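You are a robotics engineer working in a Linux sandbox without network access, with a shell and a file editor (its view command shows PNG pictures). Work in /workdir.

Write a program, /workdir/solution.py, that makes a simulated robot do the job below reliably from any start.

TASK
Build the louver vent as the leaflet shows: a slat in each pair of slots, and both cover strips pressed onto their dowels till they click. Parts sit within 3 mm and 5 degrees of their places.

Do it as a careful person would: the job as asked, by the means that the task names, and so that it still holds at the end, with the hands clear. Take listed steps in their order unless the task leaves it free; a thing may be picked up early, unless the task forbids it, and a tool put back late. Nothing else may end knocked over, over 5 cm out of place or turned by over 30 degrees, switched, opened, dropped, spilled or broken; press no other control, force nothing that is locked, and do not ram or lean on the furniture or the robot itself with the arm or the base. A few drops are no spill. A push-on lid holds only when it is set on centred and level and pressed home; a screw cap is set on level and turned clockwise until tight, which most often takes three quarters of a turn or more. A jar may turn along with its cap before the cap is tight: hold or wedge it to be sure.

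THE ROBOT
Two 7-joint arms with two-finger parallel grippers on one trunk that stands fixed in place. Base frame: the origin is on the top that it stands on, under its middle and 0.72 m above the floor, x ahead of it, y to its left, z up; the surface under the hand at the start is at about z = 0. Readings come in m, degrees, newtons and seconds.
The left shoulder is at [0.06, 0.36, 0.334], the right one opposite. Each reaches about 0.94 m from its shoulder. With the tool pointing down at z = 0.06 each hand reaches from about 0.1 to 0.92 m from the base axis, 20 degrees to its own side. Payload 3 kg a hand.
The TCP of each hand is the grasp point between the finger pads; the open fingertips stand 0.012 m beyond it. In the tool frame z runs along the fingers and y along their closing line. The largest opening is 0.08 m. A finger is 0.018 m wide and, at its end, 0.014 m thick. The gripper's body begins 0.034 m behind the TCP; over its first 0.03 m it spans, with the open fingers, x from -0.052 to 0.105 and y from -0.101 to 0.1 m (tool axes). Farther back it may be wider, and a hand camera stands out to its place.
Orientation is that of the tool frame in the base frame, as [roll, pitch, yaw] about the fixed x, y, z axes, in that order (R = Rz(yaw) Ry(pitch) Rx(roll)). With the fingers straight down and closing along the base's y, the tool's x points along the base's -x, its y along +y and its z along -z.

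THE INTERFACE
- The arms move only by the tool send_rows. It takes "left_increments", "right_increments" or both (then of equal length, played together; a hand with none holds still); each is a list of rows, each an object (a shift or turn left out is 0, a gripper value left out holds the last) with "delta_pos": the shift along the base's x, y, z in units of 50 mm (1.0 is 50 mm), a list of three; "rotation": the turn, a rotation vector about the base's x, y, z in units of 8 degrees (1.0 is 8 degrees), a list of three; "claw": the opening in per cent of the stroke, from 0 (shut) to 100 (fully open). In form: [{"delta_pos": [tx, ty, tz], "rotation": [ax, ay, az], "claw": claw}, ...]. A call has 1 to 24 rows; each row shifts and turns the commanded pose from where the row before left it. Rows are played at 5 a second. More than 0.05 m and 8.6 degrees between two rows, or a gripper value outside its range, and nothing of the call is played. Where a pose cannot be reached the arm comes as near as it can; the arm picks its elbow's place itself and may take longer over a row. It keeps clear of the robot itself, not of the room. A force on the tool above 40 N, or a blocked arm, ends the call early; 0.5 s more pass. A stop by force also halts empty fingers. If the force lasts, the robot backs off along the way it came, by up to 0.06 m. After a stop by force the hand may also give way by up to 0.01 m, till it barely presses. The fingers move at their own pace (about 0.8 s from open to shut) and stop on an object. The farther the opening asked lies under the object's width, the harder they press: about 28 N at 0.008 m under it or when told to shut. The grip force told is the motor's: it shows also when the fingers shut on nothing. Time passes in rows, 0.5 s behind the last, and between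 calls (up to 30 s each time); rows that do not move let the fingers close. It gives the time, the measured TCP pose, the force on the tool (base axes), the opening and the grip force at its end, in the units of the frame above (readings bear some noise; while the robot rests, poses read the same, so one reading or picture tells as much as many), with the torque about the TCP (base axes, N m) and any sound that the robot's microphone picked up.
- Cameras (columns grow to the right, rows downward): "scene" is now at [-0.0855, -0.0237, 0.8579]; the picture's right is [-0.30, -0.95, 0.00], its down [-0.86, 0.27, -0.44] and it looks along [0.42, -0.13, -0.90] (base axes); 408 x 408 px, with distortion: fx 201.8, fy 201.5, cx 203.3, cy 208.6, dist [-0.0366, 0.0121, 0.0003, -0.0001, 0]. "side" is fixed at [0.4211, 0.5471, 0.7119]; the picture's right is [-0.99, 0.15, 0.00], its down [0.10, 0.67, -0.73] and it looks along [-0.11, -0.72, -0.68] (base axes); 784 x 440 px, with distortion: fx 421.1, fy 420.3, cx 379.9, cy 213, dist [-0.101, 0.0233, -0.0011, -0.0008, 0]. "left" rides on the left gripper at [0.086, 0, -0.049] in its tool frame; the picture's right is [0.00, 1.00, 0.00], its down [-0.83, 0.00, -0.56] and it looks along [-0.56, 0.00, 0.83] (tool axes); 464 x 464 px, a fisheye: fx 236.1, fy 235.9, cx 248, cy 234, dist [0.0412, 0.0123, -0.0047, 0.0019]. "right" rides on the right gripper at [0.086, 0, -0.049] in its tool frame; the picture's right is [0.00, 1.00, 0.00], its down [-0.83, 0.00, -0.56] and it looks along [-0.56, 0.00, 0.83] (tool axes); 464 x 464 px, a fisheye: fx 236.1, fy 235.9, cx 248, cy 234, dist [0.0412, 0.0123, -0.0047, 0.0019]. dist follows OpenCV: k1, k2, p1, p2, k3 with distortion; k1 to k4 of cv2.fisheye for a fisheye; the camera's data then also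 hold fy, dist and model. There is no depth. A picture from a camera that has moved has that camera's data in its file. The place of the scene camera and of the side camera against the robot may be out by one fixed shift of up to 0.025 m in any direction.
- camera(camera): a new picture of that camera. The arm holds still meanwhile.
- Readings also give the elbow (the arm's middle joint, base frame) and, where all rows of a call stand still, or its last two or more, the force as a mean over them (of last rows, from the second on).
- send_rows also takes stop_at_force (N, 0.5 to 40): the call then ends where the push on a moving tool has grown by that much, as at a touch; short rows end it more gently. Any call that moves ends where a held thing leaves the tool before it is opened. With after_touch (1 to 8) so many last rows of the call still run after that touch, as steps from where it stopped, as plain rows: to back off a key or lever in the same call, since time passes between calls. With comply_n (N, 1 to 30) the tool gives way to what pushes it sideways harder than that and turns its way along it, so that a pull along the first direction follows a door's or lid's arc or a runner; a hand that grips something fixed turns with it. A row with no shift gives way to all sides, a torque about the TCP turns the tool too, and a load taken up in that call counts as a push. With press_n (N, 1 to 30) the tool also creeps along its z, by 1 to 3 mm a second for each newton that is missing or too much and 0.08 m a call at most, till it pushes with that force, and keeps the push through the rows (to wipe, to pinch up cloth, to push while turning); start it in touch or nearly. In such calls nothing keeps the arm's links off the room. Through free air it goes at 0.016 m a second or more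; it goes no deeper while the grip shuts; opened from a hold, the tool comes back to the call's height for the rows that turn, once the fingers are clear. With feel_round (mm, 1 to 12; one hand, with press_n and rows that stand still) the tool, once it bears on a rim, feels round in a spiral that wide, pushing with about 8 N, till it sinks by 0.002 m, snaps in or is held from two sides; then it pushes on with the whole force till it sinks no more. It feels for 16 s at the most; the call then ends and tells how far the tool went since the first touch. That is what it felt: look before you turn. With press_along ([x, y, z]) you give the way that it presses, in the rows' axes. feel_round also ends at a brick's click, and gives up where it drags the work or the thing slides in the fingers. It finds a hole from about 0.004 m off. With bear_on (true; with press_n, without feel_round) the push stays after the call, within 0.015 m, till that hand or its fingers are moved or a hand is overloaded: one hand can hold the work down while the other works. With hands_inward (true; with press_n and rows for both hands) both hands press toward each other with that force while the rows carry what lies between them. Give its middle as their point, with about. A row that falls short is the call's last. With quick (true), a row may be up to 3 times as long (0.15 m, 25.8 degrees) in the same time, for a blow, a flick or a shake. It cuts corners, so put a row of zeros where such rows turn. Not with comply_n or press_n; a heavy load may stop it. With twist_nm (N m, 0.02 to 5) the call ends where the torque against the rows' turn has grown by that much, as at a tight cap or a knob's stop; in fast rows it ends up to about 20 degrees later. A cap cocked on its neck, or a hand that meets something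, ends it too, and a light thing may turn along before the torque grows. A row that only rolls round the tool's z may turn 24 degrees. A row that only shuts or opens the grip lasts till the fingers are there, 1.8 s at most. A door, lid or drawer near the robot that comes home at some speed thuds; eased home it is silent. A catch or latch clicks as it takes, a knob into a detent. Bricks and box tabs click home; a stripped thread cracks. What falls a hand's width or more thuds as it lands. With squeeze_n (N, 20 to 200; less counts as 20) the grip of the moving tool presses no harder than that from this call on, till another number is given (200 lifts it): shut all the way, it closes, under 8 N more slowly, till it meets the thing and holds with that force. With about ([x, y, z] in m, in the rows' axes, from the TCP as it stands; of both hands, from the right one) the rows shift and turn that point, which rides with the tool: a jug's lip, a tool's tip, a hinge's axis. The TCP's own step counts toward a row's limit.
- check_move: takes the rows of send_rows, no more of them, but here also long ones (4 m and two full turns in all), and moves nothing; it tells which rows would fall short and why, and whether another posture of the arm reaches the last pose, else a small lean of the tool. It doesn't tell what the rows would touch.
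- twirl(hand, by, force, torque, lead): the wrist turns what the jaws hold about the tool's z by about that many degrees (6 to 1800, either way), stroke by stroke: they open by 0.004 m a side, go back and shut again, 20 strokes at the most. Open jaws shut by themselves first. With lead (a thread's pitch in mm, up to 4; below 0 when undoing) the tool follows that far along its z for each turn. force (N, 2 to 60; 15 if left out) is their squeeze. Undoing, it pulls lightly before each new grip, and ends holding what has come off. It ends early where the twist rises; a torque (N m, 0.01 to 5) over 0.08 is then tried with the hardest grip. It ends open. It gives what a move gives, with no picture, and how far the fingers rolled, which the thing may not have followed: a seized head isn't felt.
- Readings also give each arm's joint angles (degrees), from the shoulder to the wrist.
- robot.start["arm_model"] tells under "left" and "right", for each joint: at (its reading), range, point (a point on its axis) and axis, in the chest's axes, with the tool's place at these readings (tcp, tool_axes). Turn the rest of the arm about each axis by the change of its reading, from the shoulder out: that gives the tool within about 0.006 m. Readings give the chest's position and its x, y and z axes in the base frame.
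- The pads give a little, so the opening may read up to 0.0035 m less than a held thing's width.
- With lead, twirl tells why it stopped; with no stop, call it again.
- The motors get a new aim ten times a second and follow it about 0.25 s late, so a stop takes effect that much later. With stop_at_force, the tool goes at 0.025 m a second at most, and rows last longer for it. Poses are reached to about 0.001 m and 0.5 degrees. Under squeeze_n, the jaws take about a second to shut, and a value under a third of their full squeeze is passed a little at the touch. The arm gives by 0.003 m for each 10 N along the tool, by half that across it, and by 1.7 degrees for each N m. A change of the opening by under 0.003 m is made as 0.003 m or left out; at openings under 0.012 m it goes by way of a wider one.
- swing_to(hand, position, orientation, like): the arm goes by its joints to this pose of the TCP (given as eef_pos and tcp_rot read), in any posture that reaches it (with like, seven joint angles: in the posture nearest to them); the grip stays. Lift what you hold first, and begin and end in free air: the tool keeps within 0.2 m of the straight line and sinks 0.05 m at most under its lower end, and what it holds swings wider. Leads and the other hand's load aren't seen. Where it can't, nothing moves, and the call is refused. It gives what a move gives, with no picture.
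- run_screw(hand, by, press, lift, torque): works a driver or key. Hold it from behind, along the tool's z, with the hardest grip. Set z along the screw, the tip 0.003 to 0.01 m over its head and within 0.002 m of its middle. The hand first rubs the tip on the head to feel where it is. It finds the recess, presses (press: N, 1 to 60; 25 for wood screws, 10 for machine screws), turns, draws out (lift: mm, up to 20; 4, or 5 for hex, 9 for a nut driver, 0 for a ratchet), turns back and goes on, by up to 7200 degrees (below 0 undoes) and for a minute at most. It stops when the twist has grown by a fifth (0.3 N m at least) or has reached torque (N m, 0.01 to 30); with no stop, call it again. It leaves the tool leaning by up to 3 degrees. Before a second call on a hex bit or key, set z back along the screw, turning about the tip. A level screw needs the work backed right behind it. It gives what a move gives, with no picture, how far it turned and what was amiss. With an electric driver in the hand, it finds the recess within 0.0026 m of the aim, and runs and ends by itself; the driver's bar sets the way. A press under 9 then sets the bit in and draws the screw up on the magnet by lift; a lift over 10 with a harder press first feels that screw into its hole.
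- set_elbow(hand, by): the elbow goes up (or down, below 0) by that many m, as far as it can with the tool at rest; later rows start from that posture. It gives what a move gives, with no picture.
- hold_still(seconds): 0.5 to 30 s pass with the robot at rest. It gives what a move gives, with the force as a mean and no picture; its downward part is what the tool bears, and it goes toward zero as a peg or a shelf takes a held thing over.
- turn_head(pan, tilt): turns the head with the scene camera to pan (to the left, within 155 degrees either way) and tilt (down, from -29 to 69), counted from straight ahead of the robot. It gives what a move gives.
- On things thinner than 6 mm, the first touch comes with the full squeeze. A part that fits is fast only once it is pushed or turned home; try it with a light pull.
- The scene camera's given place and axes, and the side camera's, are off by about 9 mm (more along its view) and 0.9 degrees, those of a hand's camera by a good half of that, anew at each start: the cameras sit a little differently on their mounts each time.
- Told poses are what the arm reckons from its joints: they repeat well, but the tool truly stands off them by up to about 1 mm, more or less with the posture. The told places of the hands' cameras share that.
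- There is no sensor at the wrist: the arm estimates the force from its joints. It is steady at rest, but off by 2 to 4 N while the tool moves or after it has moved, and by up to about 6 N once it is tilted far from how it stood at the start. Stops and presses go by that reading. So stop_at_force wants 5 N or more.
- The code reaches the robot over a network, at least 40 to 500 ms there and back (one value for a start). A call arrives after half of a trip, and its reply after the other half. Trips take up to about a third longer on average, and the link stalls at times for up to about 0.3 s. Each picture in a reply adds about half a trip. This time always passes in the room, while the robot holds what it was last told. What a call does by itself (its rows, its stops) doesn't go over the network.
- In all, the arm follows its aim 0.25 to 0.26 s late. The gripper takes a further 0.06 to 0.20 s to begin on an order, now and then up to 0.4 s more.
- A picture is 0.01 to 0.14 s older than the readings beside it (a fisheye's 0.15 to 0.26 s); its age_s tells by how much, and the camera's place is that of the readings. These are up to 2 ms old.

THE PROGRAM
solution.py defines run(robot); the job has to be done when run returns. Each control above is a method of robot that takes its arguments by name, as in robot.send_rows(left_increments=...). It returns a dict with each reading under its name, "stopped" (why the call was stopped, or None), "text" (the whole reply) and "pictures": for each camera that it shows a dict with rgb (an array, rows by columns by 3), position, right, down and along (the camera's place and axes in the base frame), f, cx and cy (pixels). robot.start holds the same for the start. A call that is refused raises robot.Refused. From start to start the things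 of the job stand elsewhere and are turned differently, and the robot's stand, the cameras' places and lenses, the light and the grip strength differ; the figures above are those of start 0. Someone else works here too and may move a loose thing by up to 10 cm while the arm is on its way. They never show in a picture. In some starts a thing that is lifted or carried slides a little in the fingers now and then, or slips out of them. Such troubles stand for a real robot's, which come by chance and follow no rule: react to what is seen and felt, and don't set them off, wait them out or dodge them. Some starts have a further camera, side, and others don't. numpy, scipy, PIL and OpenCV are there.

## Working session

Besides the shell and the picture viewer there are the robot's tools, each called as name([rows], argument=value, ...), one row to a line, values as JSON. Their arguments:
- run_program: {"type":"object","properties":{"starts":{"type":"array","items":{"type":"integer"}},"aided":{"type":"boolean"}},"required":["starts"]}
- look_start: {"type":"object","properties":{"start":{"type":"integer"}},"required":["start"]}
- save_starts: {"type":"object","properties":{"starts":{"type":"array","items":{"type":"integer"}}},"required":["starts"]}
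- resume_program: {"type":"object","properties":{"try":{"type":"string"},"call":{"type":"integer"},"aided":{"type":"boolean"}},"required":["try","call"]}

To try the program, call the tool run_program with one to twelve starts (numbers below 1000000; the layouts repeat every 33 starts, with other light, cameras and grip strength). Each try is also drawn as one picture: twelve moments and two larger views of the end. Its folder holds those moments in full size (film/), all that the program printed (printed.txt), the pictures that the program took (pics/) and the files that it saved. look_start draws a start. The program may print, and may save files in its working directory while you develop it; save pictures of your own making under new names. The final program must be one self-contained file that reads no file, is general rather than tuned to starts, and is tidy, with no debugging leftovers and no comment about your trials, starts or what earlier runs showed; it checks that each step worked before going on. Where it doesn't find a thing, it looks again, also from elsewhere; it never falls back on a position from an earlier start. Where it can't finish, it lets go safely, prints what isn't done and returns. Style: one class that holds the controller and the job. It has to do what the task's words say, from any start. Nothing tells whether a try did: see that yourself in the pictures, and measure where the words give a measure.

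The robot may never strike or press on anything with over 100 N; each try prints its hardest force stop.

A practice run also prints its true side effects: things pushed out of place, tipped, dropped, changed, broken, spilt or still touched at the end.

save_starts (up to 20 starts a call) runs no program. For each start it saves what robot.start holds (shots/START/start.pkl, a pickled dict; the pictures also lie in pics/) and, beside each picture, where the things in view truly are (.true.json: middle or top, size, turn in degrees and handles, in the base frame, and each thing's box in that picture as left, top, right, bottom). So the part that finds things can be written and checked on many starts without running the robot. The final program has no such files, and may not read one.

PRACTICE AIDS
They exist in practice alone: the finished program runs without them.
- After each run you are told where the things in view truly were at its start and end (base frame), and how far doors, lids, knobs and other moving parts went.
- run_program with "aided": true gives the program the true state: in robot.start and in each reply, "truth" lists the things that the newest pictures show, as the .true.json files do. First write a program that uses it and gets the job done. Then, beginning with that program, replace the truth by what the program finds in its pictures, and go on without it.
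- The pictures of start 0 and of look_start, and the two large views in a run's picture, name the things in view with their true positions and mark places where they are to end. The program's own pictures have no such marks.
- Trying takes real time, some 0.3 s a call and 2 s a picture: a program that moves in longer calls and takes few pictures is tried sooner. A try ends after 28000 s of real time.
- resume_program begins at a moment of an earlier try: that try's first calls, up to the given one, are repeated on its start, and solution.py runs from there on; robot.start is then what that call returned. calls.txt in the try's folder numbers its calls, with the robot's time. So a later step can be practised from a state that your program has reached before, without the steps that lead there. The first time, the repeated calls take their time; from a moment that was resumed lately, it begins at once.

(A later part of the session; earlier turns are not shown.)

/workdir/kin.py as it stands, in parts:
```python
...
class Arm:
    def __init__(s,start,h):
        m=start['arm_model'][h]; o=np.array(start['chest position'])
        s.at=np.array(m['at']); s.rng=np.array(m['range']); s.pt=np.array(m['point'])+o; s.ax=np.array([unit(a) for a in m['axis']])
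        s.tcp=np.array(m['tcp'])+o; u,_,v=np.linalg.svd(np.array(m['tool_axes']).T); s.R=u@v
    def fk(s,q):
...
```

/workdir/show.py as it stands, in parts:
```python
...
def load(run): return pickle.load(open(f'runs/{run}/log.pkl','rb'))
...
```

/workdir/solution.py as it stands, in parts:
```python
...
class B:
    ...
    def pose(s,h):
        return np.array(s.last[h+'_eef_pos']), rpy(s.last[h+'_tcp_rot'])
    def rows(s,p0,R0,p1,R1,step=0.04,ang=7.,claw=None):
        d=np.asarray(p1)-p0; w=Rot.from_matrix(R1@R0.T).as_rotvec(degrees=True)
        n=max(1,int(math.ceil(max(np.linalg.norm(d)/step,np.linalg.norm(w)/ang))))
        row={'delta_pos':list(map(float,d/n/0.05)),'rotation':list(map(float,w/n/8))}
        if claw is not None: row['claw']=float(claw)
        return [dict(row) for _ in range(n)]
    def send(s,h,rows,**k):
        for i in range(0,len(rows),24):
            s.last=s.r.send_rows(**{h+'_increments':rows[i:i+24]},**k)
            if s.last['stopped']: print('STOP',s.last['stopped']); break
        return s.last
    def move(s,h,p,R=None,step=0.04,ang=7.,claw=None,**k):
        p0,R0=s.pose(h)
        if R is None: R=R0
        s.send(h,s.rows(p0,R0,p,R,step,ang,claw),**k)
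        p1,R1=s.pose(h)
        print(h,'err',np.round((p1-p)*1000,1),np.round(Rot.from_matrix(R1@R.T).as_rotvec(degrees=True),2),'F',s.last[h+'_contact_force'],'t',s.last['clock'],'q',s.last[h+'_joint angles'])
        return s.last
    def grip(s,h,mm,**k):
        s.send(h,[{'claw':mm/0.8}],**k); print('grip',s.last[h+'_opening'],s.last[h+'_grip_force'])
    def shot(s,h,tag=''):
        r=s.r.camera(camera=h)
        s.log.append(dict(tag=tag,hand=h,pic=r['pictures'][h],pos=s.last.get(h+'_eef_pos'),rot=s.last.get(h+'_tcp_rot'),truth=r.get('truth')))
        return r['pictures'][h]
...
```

View /workdir/v/a.png

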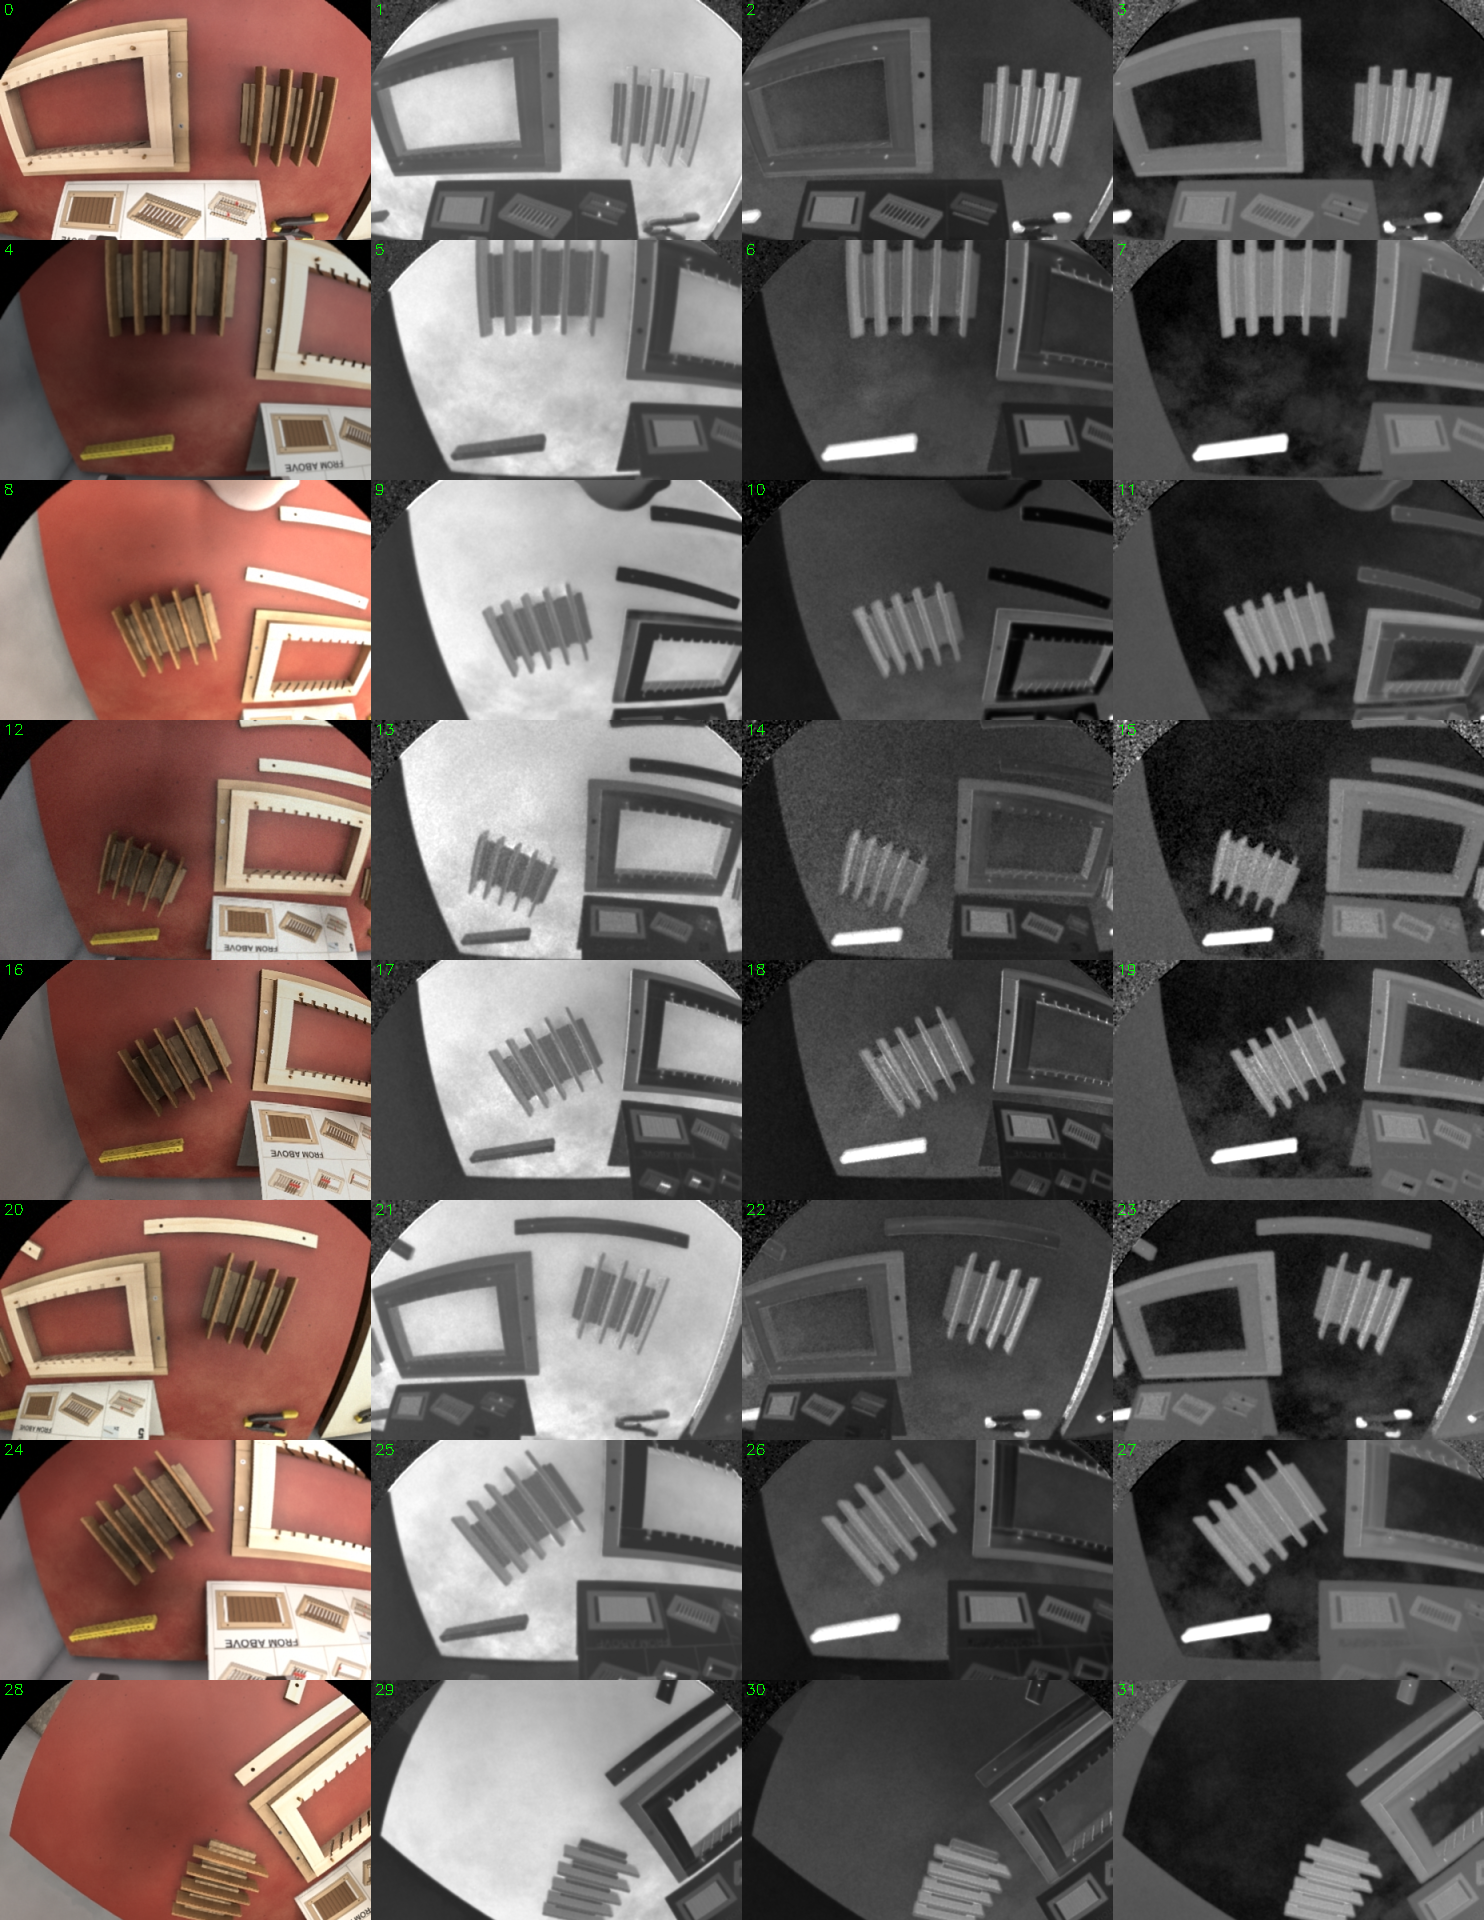

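```bash
cd /workdir; mkdir -p src; cat > src/10_head.py <<'E'
"""Build the louver vent: nine slats into their slots, then two cover strips onto their dowels.

Poses are 4 x 4 matrices in the base frame, lengths are in m and angles in degrees.
The frame's x runs along its rails, toward the end that the slats lean to; its origin is on the bench.
A loose part's origin is the middle of its upper side, with x along it and z down, like the tool's.
"""
import itertools
import math
from types import SimpleNamespace

import cv2
import numpy as np
from scipy.ndimage import map_coordinates
from scipy.optimize import least_squares
from scipy.spatial.transform import Rotation

HANDS = ("left", "right")

# The frame: half sizes outside and inside, its slots and its dowels.
FRAME_TOP, FRAME_OUT, FRAME_IN = 0.0355, (0.177, 0.105), (0.142, 0.070)
SLOTS, SLOT_PITCH, FIRST_MOUTH, MOUTH, SLOT_BACK = 9, 0.028, 0.1275, 0.009, 0.078
DOWEL_X, DOWEL_Y, DOWEL_TOP = 0.130, 0.083, 0.047
# The parts: length, width along the closing line, height.
SLAT, STRIP = (0.155, 0.006, 0.0385), (0.320, 0.026, 0.012)
CHAMFER, SLAT_TOP = 0.0015, 0.0505
FINGERTIP = 0.012


def shift(x=0.0, y=0.0, z=0.0):
    pose = np.eye(4)
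    pose[:3, 3] = x, y, z
    return pose


def turn(axis, degrees):
    pose = np.eye(4)
    pose[:3, :3] = Rotation.from_euler(axis, degrees, degrees=True).as_matrix()
    return pose


def nudge(step):
    """The pose for a shift (m) followed by a rotation vector (rad)."""
    pose = shift(*step[:3])
    pose[:3, :3] = Rotation.from_rotvec(step[3:]).as_matrix()
    return pose


def rigid(columns, position):
    """The pose at a position whose axes are nearest to these columns."""
    u, _, vt = np.linalg.svd(np.stack(columns, axis=1))
    pose = shift(*position)
    pose[:3, :3] = u @ vt
    return pose


def carry(pose, points):
    return np.asarray(points, float) @ pose[:3, :3].T + pose[:3, 3]


def between(a, b):
    """The shift and the rotation vector (degrees) from pose a to pose b, in the base's axes."""
    return b[:3, 3] - a[:3, 3], Rotation.from_matrix(b[:3, :3] @ a[:3, :3].T).as_rotvec(degrees=True)


def apart(a, b):
    return tuple(float(np.linalg.norm(v)) for v in between(a, b))


def raised(pose, dz):
    return shift(z=dz) @ pose


def at_height(pose, z):
    return raised(pose, z - pose[2, 3])


def heading(v):
    return math.degrees(math.atan2(v[1], v[0]))


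inv = np.linalg.inv
DOWN = np.diag([-1.0, 1.0, -1.0, 1.0])
E
cat > src/30_arm.py <<'E'


class LouverJob:
    """Drives both arms and their cameras through the job."""

    def __init__(self, robot):
        self.robot = robot
        self.state = robot.start
        self.aim = {hand: self.tool(hand) for hand in HANDS}
        self.arm = {hand: self.read_arm(hand) for hand in HANDS}
        self.mount = {hand: self.read_mount(hand) for hand in HANDS}
        self.parked = set()
        self.setup()

    # ---------------------------------------------------------------- the arms' reach

    def read_arm(self, hand):
        model, chest = self.state["arm_model"][hand], np.array(self.state["chest position"])
        axes, points = np.array(model["axis"]), np.array(model["point"]) + chest
        return SimpleNamespace(
            at=np.array(model["at"]), limits=np.array(model["range"]), points=points, shoulder=points[0],
            axes=axes / np.linalg.norm(axes, axis=1, keepdims=True),
            tool=rigid(np.array(model["tool_axes"]), model["tcp"] + chest))

    def read_mount(self, hand):
        picture = self.state["pictures"][hand]
        camera = rigid([picture["right"], picture["down"], picture["along"]], picture["position"])
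        return inv(self.tool(hand)) @ camera

    def forward(self, hand, joints):
        """The tool's pose and its Jacobian at these joint angles."""
        arm, pose, points, axes = self.arm[hand], np.eye(4), [], []
        turns = Rotation.from_rotvec(arm.axes * (joints - arm.at)[:, None], degrees=True).as_matrix()
        for point, axis, rotation in zip(arm.points, arm.axes, turns):
            points.append(carry(pose, point))
            axes.append(pose[:3, :3] @ axis)
            step = shift(*(point - rotation @ point))
            step[:3, :3] = rotation
            pose = pose @ step
        pose, axes = pose @ arm.tool, np.array(axes)
        return pose, np.vstack([np.cross(axes, pose[:3, 3] - points).T, 0.3 * axes.T])

    def posture(self, hand, pose):
        """The joint angles that reach a pose with the elbow upright, or None."""
        arm = self.arm[hand]
        joints = np.array([0.0, 10.0, 0.0, 125.0, 0.0, 45.0, 0.0])
        joints[0] = arm.axes[0, 2] * heading(pose[:3, 3] - arm.shoulder)
        start = self.forward(hand, joints)[0]
        joints[6] = -arm.axes[0, 2] * (heading(pose[:3, 0]) - heading(start[:3, 0]))
        middle = arm.limits[6].mean()
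        joints[6] = (joints[6] - middle + 180) % 360 - 180 + middle
        for _ in range(25):
            reached, jacobian = self.forward(hand, joints)
            move, rotation = between(reached, pose)
            error = np.r_[move, 0.3 * np.radians(rotation)]
            if np.linalg.norm(error) < 0.001:
                return joints
            jacobian[:, 2] = 0
            step = np.degrees(jacobian.T @ np.linalg.solve(jacobian @ jacobian.T + 1e-4 * np.eye(6), error))
            joints = joints + step / max(1.0, np.abs(step).max() / 20)
        return None

    def strain(self, hand, *poses):
        """0 for poses in easy reach, about 1 at the edge of it, infinite beyond."""
        worst = 0.0
        for pose in poses:
            joints = self.posture(hand, pose)
            if joints is None:
                return math.inf
            limits = self.arm[hand].limits
            room = np.minimum(joints - limits[:, 0], limits[:, 1] - joints)
            wanted = np.array([30, 20, 30, 14, 40, 30, 35])
            stretched, wrist_straight = (55 - joints[3]) / 30, (14 - joints[5]) / 14
            worst = max(worst, np.max((wanted - room) / (0.8 * wanted)), stretched, wrist_straight)
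        return worst if worst < 1 else math.inf

    # ---------------------------------------------------------------- moving

    def tool(self, hand):
        return shift(*self.state[hand + "_eef_pos"]) @ turn("xyz", self.state[hand + "_tcp_rot"])

    def opening(self, hand):
        return self.state[hand + "_opening"]

    @staticmethod
    def rows(start, poses, step, angle):
        rows = []
        for pose in poses:
            move, rotation = between(start, pose)
            count = max(1, math.ceil(max(np.linalg.norm(move) / step, np.linalg.norm(rotation) / angle)))
            rows += [{"delta_pos": (move / count / 0.05).tolist(), "rotation": (rotation / count / 8).tolist()}
                     for _ in range(count)]
            start = pose
        return rows

    def send(self, hand, rows, **options):
        self.parked.discard(hand)
        self.state = self.robot.send_rows(**{hand + "_increments": rows}, **options)

    def move(self, hand, *poses, step=0.04, angle=7.5, opening=None, **options):
        """Goes through the poses in straight lines; tells whether the last one was reached."""
        rows = self.rows(self.aim[hand], poses, step, angle)
        if opening is not None:
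            rows[0]["claw"] = opening / 0.0008
        for first in range(0, len(rows), 24):
            batch, aim = rows[first:first + 24], self.aim[hand].copy()
            for row in batch:
                aim[:3, 3] += np.multiply(row["delta_pos"], 0.05)
                aim[:3, :3] = Rotation.from_rotvec(np.multiply(row["rotation"], 8), degrees=True).as_matrix() @ aim[:3, :3]
            self.send(hand, batch, **options)
            distance, rotation = apart(self.tool(hand), aim)
            if self.state["stopped"] or distance > 0.008 or rotation > 3:
                self.aim[hand] = self.tool(hand)
                return False
            self.aim[hand] = aim
        return True

    def settle(self, hand, pose, tolerance=0.0005):
        """Trims a pose in free air until the arm reads it."""
        for _ in range(3):
            move, rotation = between(self.tool(hand), pose)
            if np.linalg.norm(move[:2]) < tolerance and abs(move[2]) < 2 * tolerance and np.linalg.norm(rotation) < 0.3:
                return
            aim = self.aim[hand].copy()
            aim[:3, 3] += 0.7 * move
            aim[:3, :3] = Rotation.from_rotvec(0.7 * rotation, degrees=True).as_matrix() @ aim[:3, :3]
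            self.move(hand, raised(aim, 0.004), aim, aim)

    def grip(self, hand, opening, **options):
        self.send(hand, [{"claw": opening / 0.0008}], **options)

    def route(self, hand, goal, height):
        """Way points to a goal: up to a clear height, round the shoulder and, if need be, down."""
        start, shoulder = self.aim[hand], self.arm[hand].shoulder
        first, last = at_height(start, max(height, start[2, 3])), at_height(goal, max(height, goal[2, 3]))
        joints, now = self.posture(hand, last), np.array(self.state[hand + "_joint angles"])
        middle = first.copy()
        middle[:3, :3] = Rotation.from_rotvec(between(first, last)[1] / 2, degrees=True).as_matrix() @ first[:3, :3]
        if joints is not None and abs(joints[6] - now[6]) > 100:
            halfway = self.forward(hand, np.r_[joints[:6], (joints[6] + now[6]) / 2])[0]
            if halfway[:2, 0] @ middle[:2, 0] < 0:
                middle = middle @ turn("z", 180)
        ends = [pose[:2, 3] - shoulder[:2] for pose in (first, last)]
        centre = (ends[0] + ends[1]) / 2
        radius = max(np.linalg.norm(centre), min(0.38, np.mean(np.linalg.norm(ends, axis=1)) + 0.02))
        middle[:2, 3] = shoulder[:2] + centre * radius / np.linalg.norm(centre)
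        middle[2, 3] = (first[2, 3] + last[2, 3]) / 2
        points = [first, last, goal] if apart(first, last)[0] < 0.08 and apart(first, last)[1] < 60 else [first, middle, last, goal]
        return [b for a, b in zip([start] + points, points) if b is goal or apart(a, b)[0] > 0.001 or apart(a, b)[1] > 0.2]

    def travel(self, hand, goal, height=0.115, **options):
        """Crosses the bench to a goal, with the other arm out of the way."""
        self.park(self.other(hand))
        return self.move(hand, *self.route(hand, goal, height), **options)

    @staticmethod
    def other(hand):
        return HANDS[1 - HANDS.index(hand)]

    def park_pose(self, hand):
        x, y, _ = self.arm[hand].shoulder
        return shift(x + 0.28, y, 0.50) @ DOWN @ turn("y", 20)

    def park(self, hand):
        if hand not in self.parked:
            self.move(hand, *self.route(hand, self.park_pose(hand), 0.16), step=0.048)
            self.parked.add(hand)

    def look_pose(self, hand, point, height):
        """A pose from which the hand's camera looks down on a point."""
        out = heading(np.asarray(point[:2]) - self.arm[hand].shoulder[:2])
        best = None
        for pitch, back in ((25, 0.02), (35, 0.0), (10, 0.05), (35, -0.04), (0, 0.09), (-10, 0.16)):
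            tool = turn("z", out) @ shift(-back) @ DOWN @ turn("y", pitch) @ shift(*-self.mount[hand][:3, 3])
            tool = shift(point[0], point[1], height) @ tool
            strain = self.strain(hand, tool)
            if strain < 0.4:
                return tool
            if strain < (best[0] if best else math.inf):
                best = strain, tool
        return best and best[1]
E
cat > src/aid1.py <<'E'

    def setup(self):
        self.log=[]
    def shot(self,hand,tag):
        if hand!='scene': self.send(hand,[{}]) if hand not in self.parked else None
        r=self.robot.camera(camera=hand); self.state=r
        self.log.append(dict(tag=tag,hand=hand,pic=r['pictures'][hand],tool=None if hand=='scene' else self.tool(hand),truth=r.get('truth'),opening=None if hand=='scene' else self.opening(hand),t=r['clock']))
        for t in r['truth']:
            pass
        return r['truth']
    def upright(self,t):
        return shift(t['centre'][0],t['centre'][1],SLAT_TOP)@turn('z',t['yaw']+90)@DOWN
    def slot_pose(self,k,tilt):
        side=1 if (self.frame[:2,1]@self.frame[:2,3])>0 else -1
        return self.frame@shift(FIRST_MOUTH-k*SLOT_PITCH-0.0038,0,FRAME_TOP-0.0047)@turn('y',tilt)@turn('z',90*side)@DOWN@shift(z=-SLAT[2])
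    def tilt_for(self,grip):
        body=np.array([[x,y,-0.036] for x in (-0.025,0.025) for y in (-0.098,0.098)])
        for tilt in range(32,18,-1):
            if carry(self.slot_pose(0,tilt)@inv(grip),body)[:,2].min()>FRAME_TOP+0.004: break
        return tilt
    def plan_slat(self,k,slats):
        best=(math.inf,)
        for slat in slats:
            for hand in HANDS:
                for flip in (0,180):
                    s=slat@turn('z',flip)
                    for c,(off,pitch) in enumerate(((0,0),(0.01,6),(0.015,12),(0.02,18),(0,-10))):
                        grip=shift(off,0,0.002); grip=turn('y',-pitch)@grip
                        g=s@inv(grip)
                        cost=self.strain(hand,g,at_height(g,0.115))
                        if cost<math.inf: cost+=self.strain(hand,self.slot_pose(k,self.tilt_for(grip))@inv(grip))
                        cost+=0.25*c+apart(g,self.slot_pose(k,0))[1]/200+apart(g,self.slot_pose(k,0))[0]*3-2*np.sign(carry(inv(self.frame),s[:3,3])[0])*0.3
                        if cost<best[0]: best=(cost,hand,s,grip,off,pitch)
        return best
    def run(self):
        T={}
        for h in HANDS: self.park(h)
        for h in ('left','right','scene'):
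            for t in self.shot(h,'survey'): T[(t['name'],tuple(t['centre']))]=t
        f=[t for t in T.values() if t['name']=='louver frame'][0]
        self.frame=shift(f['centre'][0],f['centre'][1],0)@turn('z',f['yaw'])
        face=self.frame@turn('z',90)
        for h in HANDS:
            for x,y,z,yaw,roll,pitch in ((0.03,0,0.24,0,0,15),(0.03,0,0.13,45,0,5),(0.03,0,0.13,-45,0,5),(0,-0.03,0.11,0,30,0)):
                p=face@shift(x,y,z)@turn('z',yaw)@turn('x',roll)@DOWN@turn('y',pitch)
                ok=self.travel(h,p); self.shot(h,'cal')
                if not ok: print('cal short',h,self.state['text'][:200])
        slats=[self.upright(t) for t in T.values() if t['name']=='louver slat']
        near=lambda tr,name,p:min((t for t in tr if t['name']==name),key=lambda t:np.linalg.norm(np.array(t['centre'])-p))
        lasth=None
        for k in range(9):
            _,hand,s,grip,off,pitch=self.plan_slat(k,slats)
            slats=[x for x in slats if apart(x,s)[0]>0.01]
            if k in (0,3,5,7):
                self.travel(hand,self.look_pose(hand,s[:3,3],0.22)); self.shot(hand,'look')
            g=s@inv(grip)
            ok=self.travel(hand,raised(g,0.035),opening=0.026)
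            t=near(self.shot(hand,'pre'),'louver slat',s[:3,3])
            s2=self.upright(t)
            if s2[:2,0]@s[:2,0]<0: s2=s2@turn('z',180)
            if apart(s,s2)[0]>0.004: print('MOVED',k,np.round(between(s,s2)[0]*1e3),t); 
            if apart(s,s2)[0]>0.004 or t['tilt']>10: break
            g=s2@inv(grip)
            ok&=self.move(hand,raised(g,0.02),g,step=0.01)
            self.grip(hand,0); o1=self.opening(hand); self.shot(hand,'grip')
            tilt=self.tilt_for(grip); entry=self.slot_pose(k,tilt)@inv(grip)
            ok&=self.move(hand,raised(g,0.02),at_height(g,0.115),step=0.02)
            t=near(self.shot(hand,'lift'),'louver slat',self.tool(hand)[:3,3]); l=np.round(carry(inv(self.tool(hand)@grip),t['centre'])*1e3)
            hover=entry@shift(z=-0.02)
            ok&=self.travel(hand,hover); self.settle(hand,hover)
            t=near(self.shot(hand,'hover'),'louver slat',self.tool(hand)[:3,3]); l2=np.round(carry(inv(self.tool(hand)@grip),t['centre'])*1e3); o2=self.opening(hand)
            q=np.round(self.state[hand+'_joint angles'])
            if o2<0.003:
                print(k,'DROPPED',l,l2,t); self.shot('scene','drop'); break
            ok&=self.move(hand,entry@shift(z=-0.006),entry@shift(z=0.001),step=0.005)
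            F=self.state[hand+'_contact_force']
            self.grip(hand,0.012)
            self.move(hand,hover,raised(hover,0.02),step=0.02)
            home=carry(self.frame,[0.112-0.028*k,0,0.02])
            t=near(self.shot(hand,'seat'),'louver slat',home)
            print(k,hand,off,pitch,tilt,ok,o1,o2,l,l2,F,np.round((t['centre']-home)*1e3),t['tilt'],q[2])
            if np.linalg.norm(t['centre']-home)>0.004: break
        else:
            self.strips(T,near)
        for h in HANDS: self.park(h)
        self.shot('scene','end')
    def strips(self,T,near):
        strips=sorted([t for t in T.values() if t['name']=='cover strip'],key=lambda t:-t['centre'][0])
        mk=lambda t:shift(t['centre'][0],t['centre'][1],0.012)@turn('z',t['yaw'])@DOWN
        for t,side in zip(strips,(1,-1)):
            best=(math.inf,)
            for hand,flip,flip2,pitch in itertools.product(HANDS,(0,180),(0,180),(0,10,-10)):
                s=mk(t)@turn('z',flip); grip=turn('y',-pitch)@shift(-0.052,0,0.0015+0.009*abs(math.sin(math.radians(pitch))))
                goal=self.frame@shift(0,side*DOWEL_Y,FRAME_TOP+0.012)@turn('z',flip2)@DOWN
                g=s@inv(grip)
                cost=self.strain(hand,g,at_height(g,0.1))+self.strain(hand,goal@inv(grip))+apart(s,goal)[1]/60+abs(pitch)/20
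                if cost<best[0]: best=(cost,hand,s,grip,goal,pitch)
            _,hand,s,grip,goal,pitch=best
            self.travel(hand,self.look_pose(hand,s[:3,3],0.28)); self.shot(hand,'slook')
            g=s@inv(grip)
            ok=self.travel(hand,raised(g,0.05),opening=0.034)
            t2=near(self.shot(hand,'spre'),'cover strip',s[:3,3])
            if np.linalg.norm(np.array(t2['centre'])-t['centre'])>0.003: print('STRIP MOVED',t,t2); return
            ok&=self.move(hand,raised(g,0.02),g,step=0.01)
            self.grip(hand,0.0); self.shot(hand,'sgrip')
            ok&=self.move(hand,raised(g,0.02),at_height(g,0.1),step=0.02); self.shot(hand,'slift')
            seat=goal@inv(grip); hover=raised(seat,0.02)
            ok&=self.travel(hand,hover,height=0.1); self.settle(hand,hover)
            t2=near(self.shot(hand,'shover'),'cover strip',goal[:3,3])
            print('strip',hand,pitch,ok,self.opening(hand),np.round((t2['centre']-goal[:3,3])*1e3),t2['yaw'],t2['tilt'])
            for dz in (12,9,6,3,0,-3):
                self.move(hand,raised(seat,dz*1e-3),step=0.003)
                t2=near(self.state['truth'],'cover strip',goal[:3,3])
                print('  ',dz,np.round(between(seat,self.tool(hand))[0]*1e3,1),self.state[hand+'_contact_force'],t2['foot_top_z'],t2['tilt'],[l for l in self.state['text'].split('\n') if 'ound' in l or 'click' in l],self.state['stopped'])
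            self.grip(hand,0.034); self.move(hand,raised(seat,0.04)); 
            t2=near(self.shot(hand,'sset'),'cover strip',goal[:3,3]); print('  set',t2['centre'],t2['foot_top_z'])

def run(robot):
    import pickle, traceback
    job=LouverJob(robot)
    try: job.run()
    except Exception: traceback.print_exc(file=__import__('sys').stdout)
    pickle.dump(job.log,open('log.pkl','wb'))
E
cat src/10_head.py src/30_arm.py src/aid1.py > solution.py
python3 - <<'E'
import pickle,time,types,numpy as np
import solution as S
st=pickle.load(open('shots/0/start.pkl','rb'))
j=S.LouverJob(types.SimpleNamespace(start=st))
for h in S.HANDS:
    print(np.round(j.posture(h,j.park_pose(h))), j.strain(h,j.park_pose(h)))
    for yaw in (0,90,-90,180):
        p=S.shift(0.445,-0.13,0.13)@S.turn('z',yaw)@S.DOWN
        t=time.time(); q=j.posture(h,p); print(h,yaw,np.round(q),round(j.strain(h,p),2),round(time.time()-t,3))
print(np.round(j.park_pose('left'),2)); print(np.round(j.mount['left'],3))
E
```

```text
[  0. -35.   0. 125.   0. 110.  -0.] 0.0
left 0 [ 52.  28.   0. 111.  -0.  41.  52.] 0.0 0.001
left 90 [  52.   28.    0.  111.   -0.   41. -218.] inf 0.001
left -90 [ 52.  28.   0. 111.  -0.  41. -38.] 0.0 0.001
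left 180 [  52.   28.    0.  111.   -0.   41. -128.] 0.0 0.001
[  0. -35.   0. 125.  -0. 110.   0.] 0.0
right 0 [ 31.   5.   0. 148.  -0.  27.  31.] 0.0 0.001
right 90 [ 31.   5.   0. 148.  -0.  27. -59.] 0.0 0.001
right -90 [ 31.   5.   0. 148.  -0.  27. 121.] inf 0.001
right 180 [  31.    5.    0.  148.   -0.   27. -149.] 0.0 0.001
[[-0.94  0.   -0.34  0.34]
 [ 0.    1.    0.    0.36]
 [ 0.34  0.   -0.94  0.5 ]
 [ 0.    0.    0.    1.  ]]
[[ 0.001 -0.827 -0.562  0.086]
 [ 1.     0.001  0.001  0.001]
 [ 0.    -0.562  0.827 -0.049]
 [ 0.     0.     0.     1.   ]]
```

```bash
cd /workdir; ls; wc -l src/*; cat src/10_head.py src/30_arm.py
```

```text
base.py
cal.pkl
col.py
fit0.py
kin.py
look1.py
mont.py
pics
runs
shots
show.py
solution.py
src
start0
summ.py
v
vis0.py
   82 src/10_head.py
  181 src/30_arm.py
  123 src/aid1.py
  386 total
"""Build the louver vent: nine slats into their slots, then two cover strips onto their dowels.

Poses are 4 x 4 matrices in the base frame, lengths are in m and angles in degrees.
The frame's x runs along its rails, toward the end that the slats lean to; its origin is on the bench.
A loose part's origin is the middle of its upper side, with x along it and z down, like the tool's.
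"""
import itertools
import math
from types import SimpleNamespace

import cv2
import numpy as np
from scipy.ndimage import map_coordinates
from scipy.optimize import least_squares
from scipy.spatial.transform import Rotation

HANDS = ("left", "right")

# The frame: half sizes outside and inside, its slots and its dowels.
FRAME_TOP, FRAME_OUT, FRAME_IN = 0.0355, (0.177, 0.105), (0.142, 0.070)
SLOTS, SLOT_PITCH, FIRST_MOUTH, MOUTH, SLOT_BACK = 9, 0.028, 0.1275, 0.009, 0.078
DOWEL_X, DOWEL_Y, DOWEL_TOP = 0.130, 0.083, 0.047
# The parts: length, width along the closing line, height.
SLAT, STRIP = (0.155, 0.006, 0.0385), (0.320, 0.026, 0.012)
CHAMFER, SLAT_TOP = 0.0015, 0.0505
FINGERTIP = 0.012


def shift(x=0.0, y=0.0, z=0.0):
    pose = np.eye(4)
    pose[:3, 3] = x, y, z
    return pose


def turn(axis, degrees):
    pose = np.eye(4)
    pose[:3, :3] = Rotation.from_euler(axis, degrees, degrees=True).as_matrix()
    return pose


def nudge(step):
    """The pose for a shift (m) followed by a rotation vector (rad)."""
    pose = shift(*step[:3])
    pose[:3, :3] = Rotation.from_rotvec(step[3:]).as_matrix()
    return pose


def rigid(columns, position):
    """The pose at a position whose axes are nearest to these columns."""
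    u, _, vt = np.linalg.svd(np.stack(columns, axis=1))
    pose = shift(*position)
    pose[:3, :3] = u @ vt
    return pose


def carry(pose, points):
    return np.asarray(points, float) @ pose[:3, :3].T + pose[:3, 3]


def between(a, b):
    """The shift and the rotation vector (degrees) from pose a to pose b, in the base's axes."""
    return b[:3, 3] - a[:3, 3], Rotation.from_matrix(b[:3, :3] @ a[:3, :3].T).as_rotvec(degrees=True)


def apart(a, b):
    return tuple(float(np.linalg.norm(v)) for v in between(a, b))


def raised(pose, dz):
    return shift(z=dz) @ pose


def at_height(pose, z):
    return raised(pose, z - pose[2, 3])


def heading(v):
    return math.degrees(math.atan2(v[1], v[0]))


inv = np.linalg.inv
DOWN = np.diag([-1.0, 1.0, -1.0, 1.0])


class LouverJob:
    """Drives both arms and their cameras through the job."""

    def __init__(self, robot):
        self.robot = robot
        self.state = robot.start
        self.aim = {hand: self.tool(hand) for hand in HANDS}
        self.arm = {hand: self.read_arm(hand) for hand in HANDS}
        self.mount = {hand: self.read_mount(hand) for hand in HANDS}
        self.parked = set()
        self.setup()

    # ---------------------------------------------------------------- the arms' reach

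    def read_arm(self, hand):
        model, chest = self.state["arm_model"][hand], np.array(self.state["chest position"])
        axes, points = np.array(model["axis"]), np.array(model["point"]) + chest
        return SimpleNamespace(
            at=np.array(model["at"]), limits=np.array(model["range"]), points=points, shoulder=points[0],
            axes=axes / np.linalg.norm(axes, axis=1, keepdims=True),
            tool=rigid(np.array(model["tool_axes"]), model["tcp"] + chest))

    def read_mount(self, hand):
        picture = self.state["pictures"][hand]
        camera = rigid([picture["right"], picture["down"], picture["along"]], picture["position"])
        return inv(self.tool(hand)) @ camera

    def forward(self, hand, joints):
        """The tool's pose and its Jacobian at these joint angles."""
        arm, pose, points, axes = self.arm[hand], np.eye(4), [], []
        turns = Rotation.from_rotvec(arm.axes * (joints - arm.at)[:, None], degrees=True).as_matrix()
        for point, axis, rotation in zip(arm.points, arm.axes, turns):
            points.append(carry(pose, point))
            axes.append(pose[:3, :3] @ axis)
            step = shift(*(point - rotation @ point))
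            step[:3, :3] = rotation
            pose = pose @ step
        pose, axes = pose @ arm.tool, np.array(axes)
        return pose, np.vstack([np.cross(axes, pose[:3, 3] - points).T, 0.3 * axes.T])

    def posture(self, hand, pose):
        """The joint angles that reach a pose with the elbow upright, or None."""
        arm = self.arm[hand]
        joints = np.array([0.0, 10.0, 0.0, 125.0, 0.0, 45.0, 0.0])
        joints[0] = arm.axes[0, 2] * heading(pose[:3, 3] - arm.shoulder)
        start = self.forward(hand, joints)[0]
        joints[6] = -arm.axes[0, 2] * (heading(pose[:3, 0]) - heading(start[:3, 0]))
        middle = arm.limits[6].mean()
        joints[6] = (joints[6] - middle + 180) % 360 - 180 + middle
        for _ in range(25):
            reached, jacobian = self.forward(hand, joints)
            move, rotation = between(reached, pose)
            error = np.r_[move, 0.3 * np.radians(rotation)]
            if np.linalg.norm(error) < 0.001:
                return joints
            jacobian[:, 2] = 0
            step = np.degrees(jacobian.T @ np.linalg.solve(jacobian @ jacobian.T + 1e-4 * np.eye(6), error))
            joints = joints + step / max(1.0, np.abs(step).max() / 20)
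        return None

    def strain(self, hand, *poses):
        """0 for poses in easy reach, about 1 at the edge of it, infinite beyond."""
        worst = 0.0
        for pose in poses:
            joints = self.posture(hand, pose)
            if joints is None:
                return math.inf
            limits = self.arm[hand].limits
            room = np.minimum(joints - limits[:, 0], limits[:, 1] - joints)
            wanted = np.array([30, 20, 30, 14, 40, 30, 35])
            stretched, wrist_straight = (55 - joints[3]) / 30, (14 - joints[5]) / 14
            worst = max(worst, np.max((wanted - room) / (0.8 * wanted)), stretched, wrist_straight)
        return worst if worst < 1 else math.inf

    # ---------------------------------------------------------------- moving

    def tool(self, hand):
        return shift(*self.state[hand + "_eef_pos"]) @ turn("xyz", self.state[hand + "_tcp_rot"])

    def opening(self, hand):
        return self.state[hand + "_opening"]

    @staticmethod
    def rows(start, poses, step, angle):
        rows = []
        for pose in poses:
            move, rotation = between(start, pose)
            count = max(1, math.ceil(max(np.linalg.norm(move) / step, np.linalg.norm(rotation) / angle)))
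            rows += [{"delta_pos": (move / count / 0.05).tolist(), "rotation": (rotation / count / 8).tolist()}
                     for _ in range(count)]
            start = pose
        return rows

    def send(self, hand, rows, **options):
        self.parked.discard(hand)
        self.state = self.robot.send_rows(**{hand + "_increments": rows}, **options)

    def move(self, hand, *poses, step=0.04, angle=7.5, opening=None, **options):
        """Goes through the poses in straight lines; tells whether the last one was reached."""
        rows = self.rows(self.aim[hand], poses, step, angle)
        if opening is not None:
            rows[0]["claw"] = opening / 0.0008
        for first in range(0, len(rows), 24):
            batch, aim = rows[first:first + 24], self.aim[hand].copy()
            for row in batch:
                aim[:3, 3] += np.multiply(row["delta_pos"], 0.05)
                aim[:3, :3] = Rotation.from_rotvec(np.multiply(row["rotation"], 8), degrees=True).as_matrix() @ aim[:3, :3]
            self.send(hand, batch, **options)
            distance, rotation = apart(self.tool(hand), aim)
            if self.state["stopped"] or distance > 0.008 or rotation > 3:
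                self.aim[hand] = self.tool(hand)
                return False
            self.aim[hand] = aim
        return True

    def settle(self, hand, pose, tolerance=0.0005):
        """Trims a pose in free air until the arm reads it."""
        for _ in range(3):
            move, rotation = between(self.tool(hand), pose)
            if np.linalg.norm(move[:2]) < tolerance and abs(move[2]) < 2 * tolerance and np.linalg.norm(rotation) < 0.3:
                return
            aim = self.aim[hand].copy()
            aim[:3, 3] += 0.7 * move
            aim[:3, :3] = Rotation.from_rotvec(0.7 * rotation, degrees=True).as_matrix() @ aim[:3, :3]
            self.move(hand, raised(aim, 0.004), aim, aim)

    def grip(self, hand, opening, **options):
        self.send(hand, [{"claw": opening / 0.0008}], **options)

    def route(self, hand, goal, height):
        """Way points to a goal: up to a clear height, round the shoulder and, if need be, down."""
        start, shoulder = self.aim[hand], self.arm[hand].shoulder
        first, last = at_height(start, max(height, start[2, 3])), at_height(goal, max(height, goal[2, 3]))
        joints, now = self.posture(hand, last), np.array(self.state[hand + "_joint angles"])
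        middle = first.copy()
        middle[:3, :3] = Rotation.from_rotvec(between(first, last)[1] / 2, degrees=True).as_matrix() @ first[:3, :3]
        if joints is not None and abs(joints[6] - now[6]) > 100:
            halfway = self.forward(hand, np.r_[joints[:6], (joints[6] + now[6]) / 2])[0]
            if halfway[:2, 0] @ middle[:2, 0] < 0:
                middle = middle @ turn("z", 180)
        ends = [pose[:2, 3] - shoulder[:2] for pose in (first, last)]
        centre = (ends[0] + ends[1]) / 2
        radius = max(np.linalg.norm(centre), min(0.38, np.mean(np.linalg.norm(ends, axis=1)) + 0.02))
        middle[:2, 3] = shoulder[:2] + centre * radius / np.linalg.norm(centre)
        middle[2, 3] = (first[2, 3] + last[2, 3]) / 2
        points = [first, last, goal] if apart(first, last)[0] < 0.08 and apart(first, last)[1] < 60 else [first, middle, last, goal]
        return [b for a, b in zip([start] + points, points) if b is goal or apart(a, b)[0] > 0.001 or apart(a, b)[1] > 0.2]

    def travel(self, hand, goal, height=0.115, **options):
        """Crosses the bench to a goal, with the other arm out of the way."""
        self.park(self.other(hand))
        return self.move(hand, *self.route(hand, goal, height), **options)

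    @staticmethod
    def other(hand):
        return HANDS[1 - HANDS.index(hand)]

    def park_pose(self, hand):
        x, y, _ = self.arm[hand].shoulder
        return shift(x + 0.28, y, 0.50) @ DOWN @ turn("y", 20)

    def park(self, hand):
        if hand not in self.parked:
            self.move(hand, *self.route(hand, self.park_pose(hand), 0.16), step=0.048)
            self.parked.add(hand)

    def look_pose(self, hand, point, height):
        """A pose from which the hand's camera looks down on a point."""
        out = heading(np.asarray(point[:2]) - self.arm[hand].shoulder[:2])
        best = None
        for pitch, back in ((25, 0.02), (35, 0.0), (10, 0.05), (35, -0.04), (0, 0.09), (-10, 0.16)):
            tool = turn("z", out) @ shift(-back) @ DOWN @ turn("y", pitch) @ shift(*-self.mount[hand][:3, 3])
            tool = shift(point[0], point[1], height) @ tool
            strain = self.strain(hand, tool)
            if strain < 0.4:
                return tool
            if strain < (best[0] if best else math.inf):
                best = strain, tool
```

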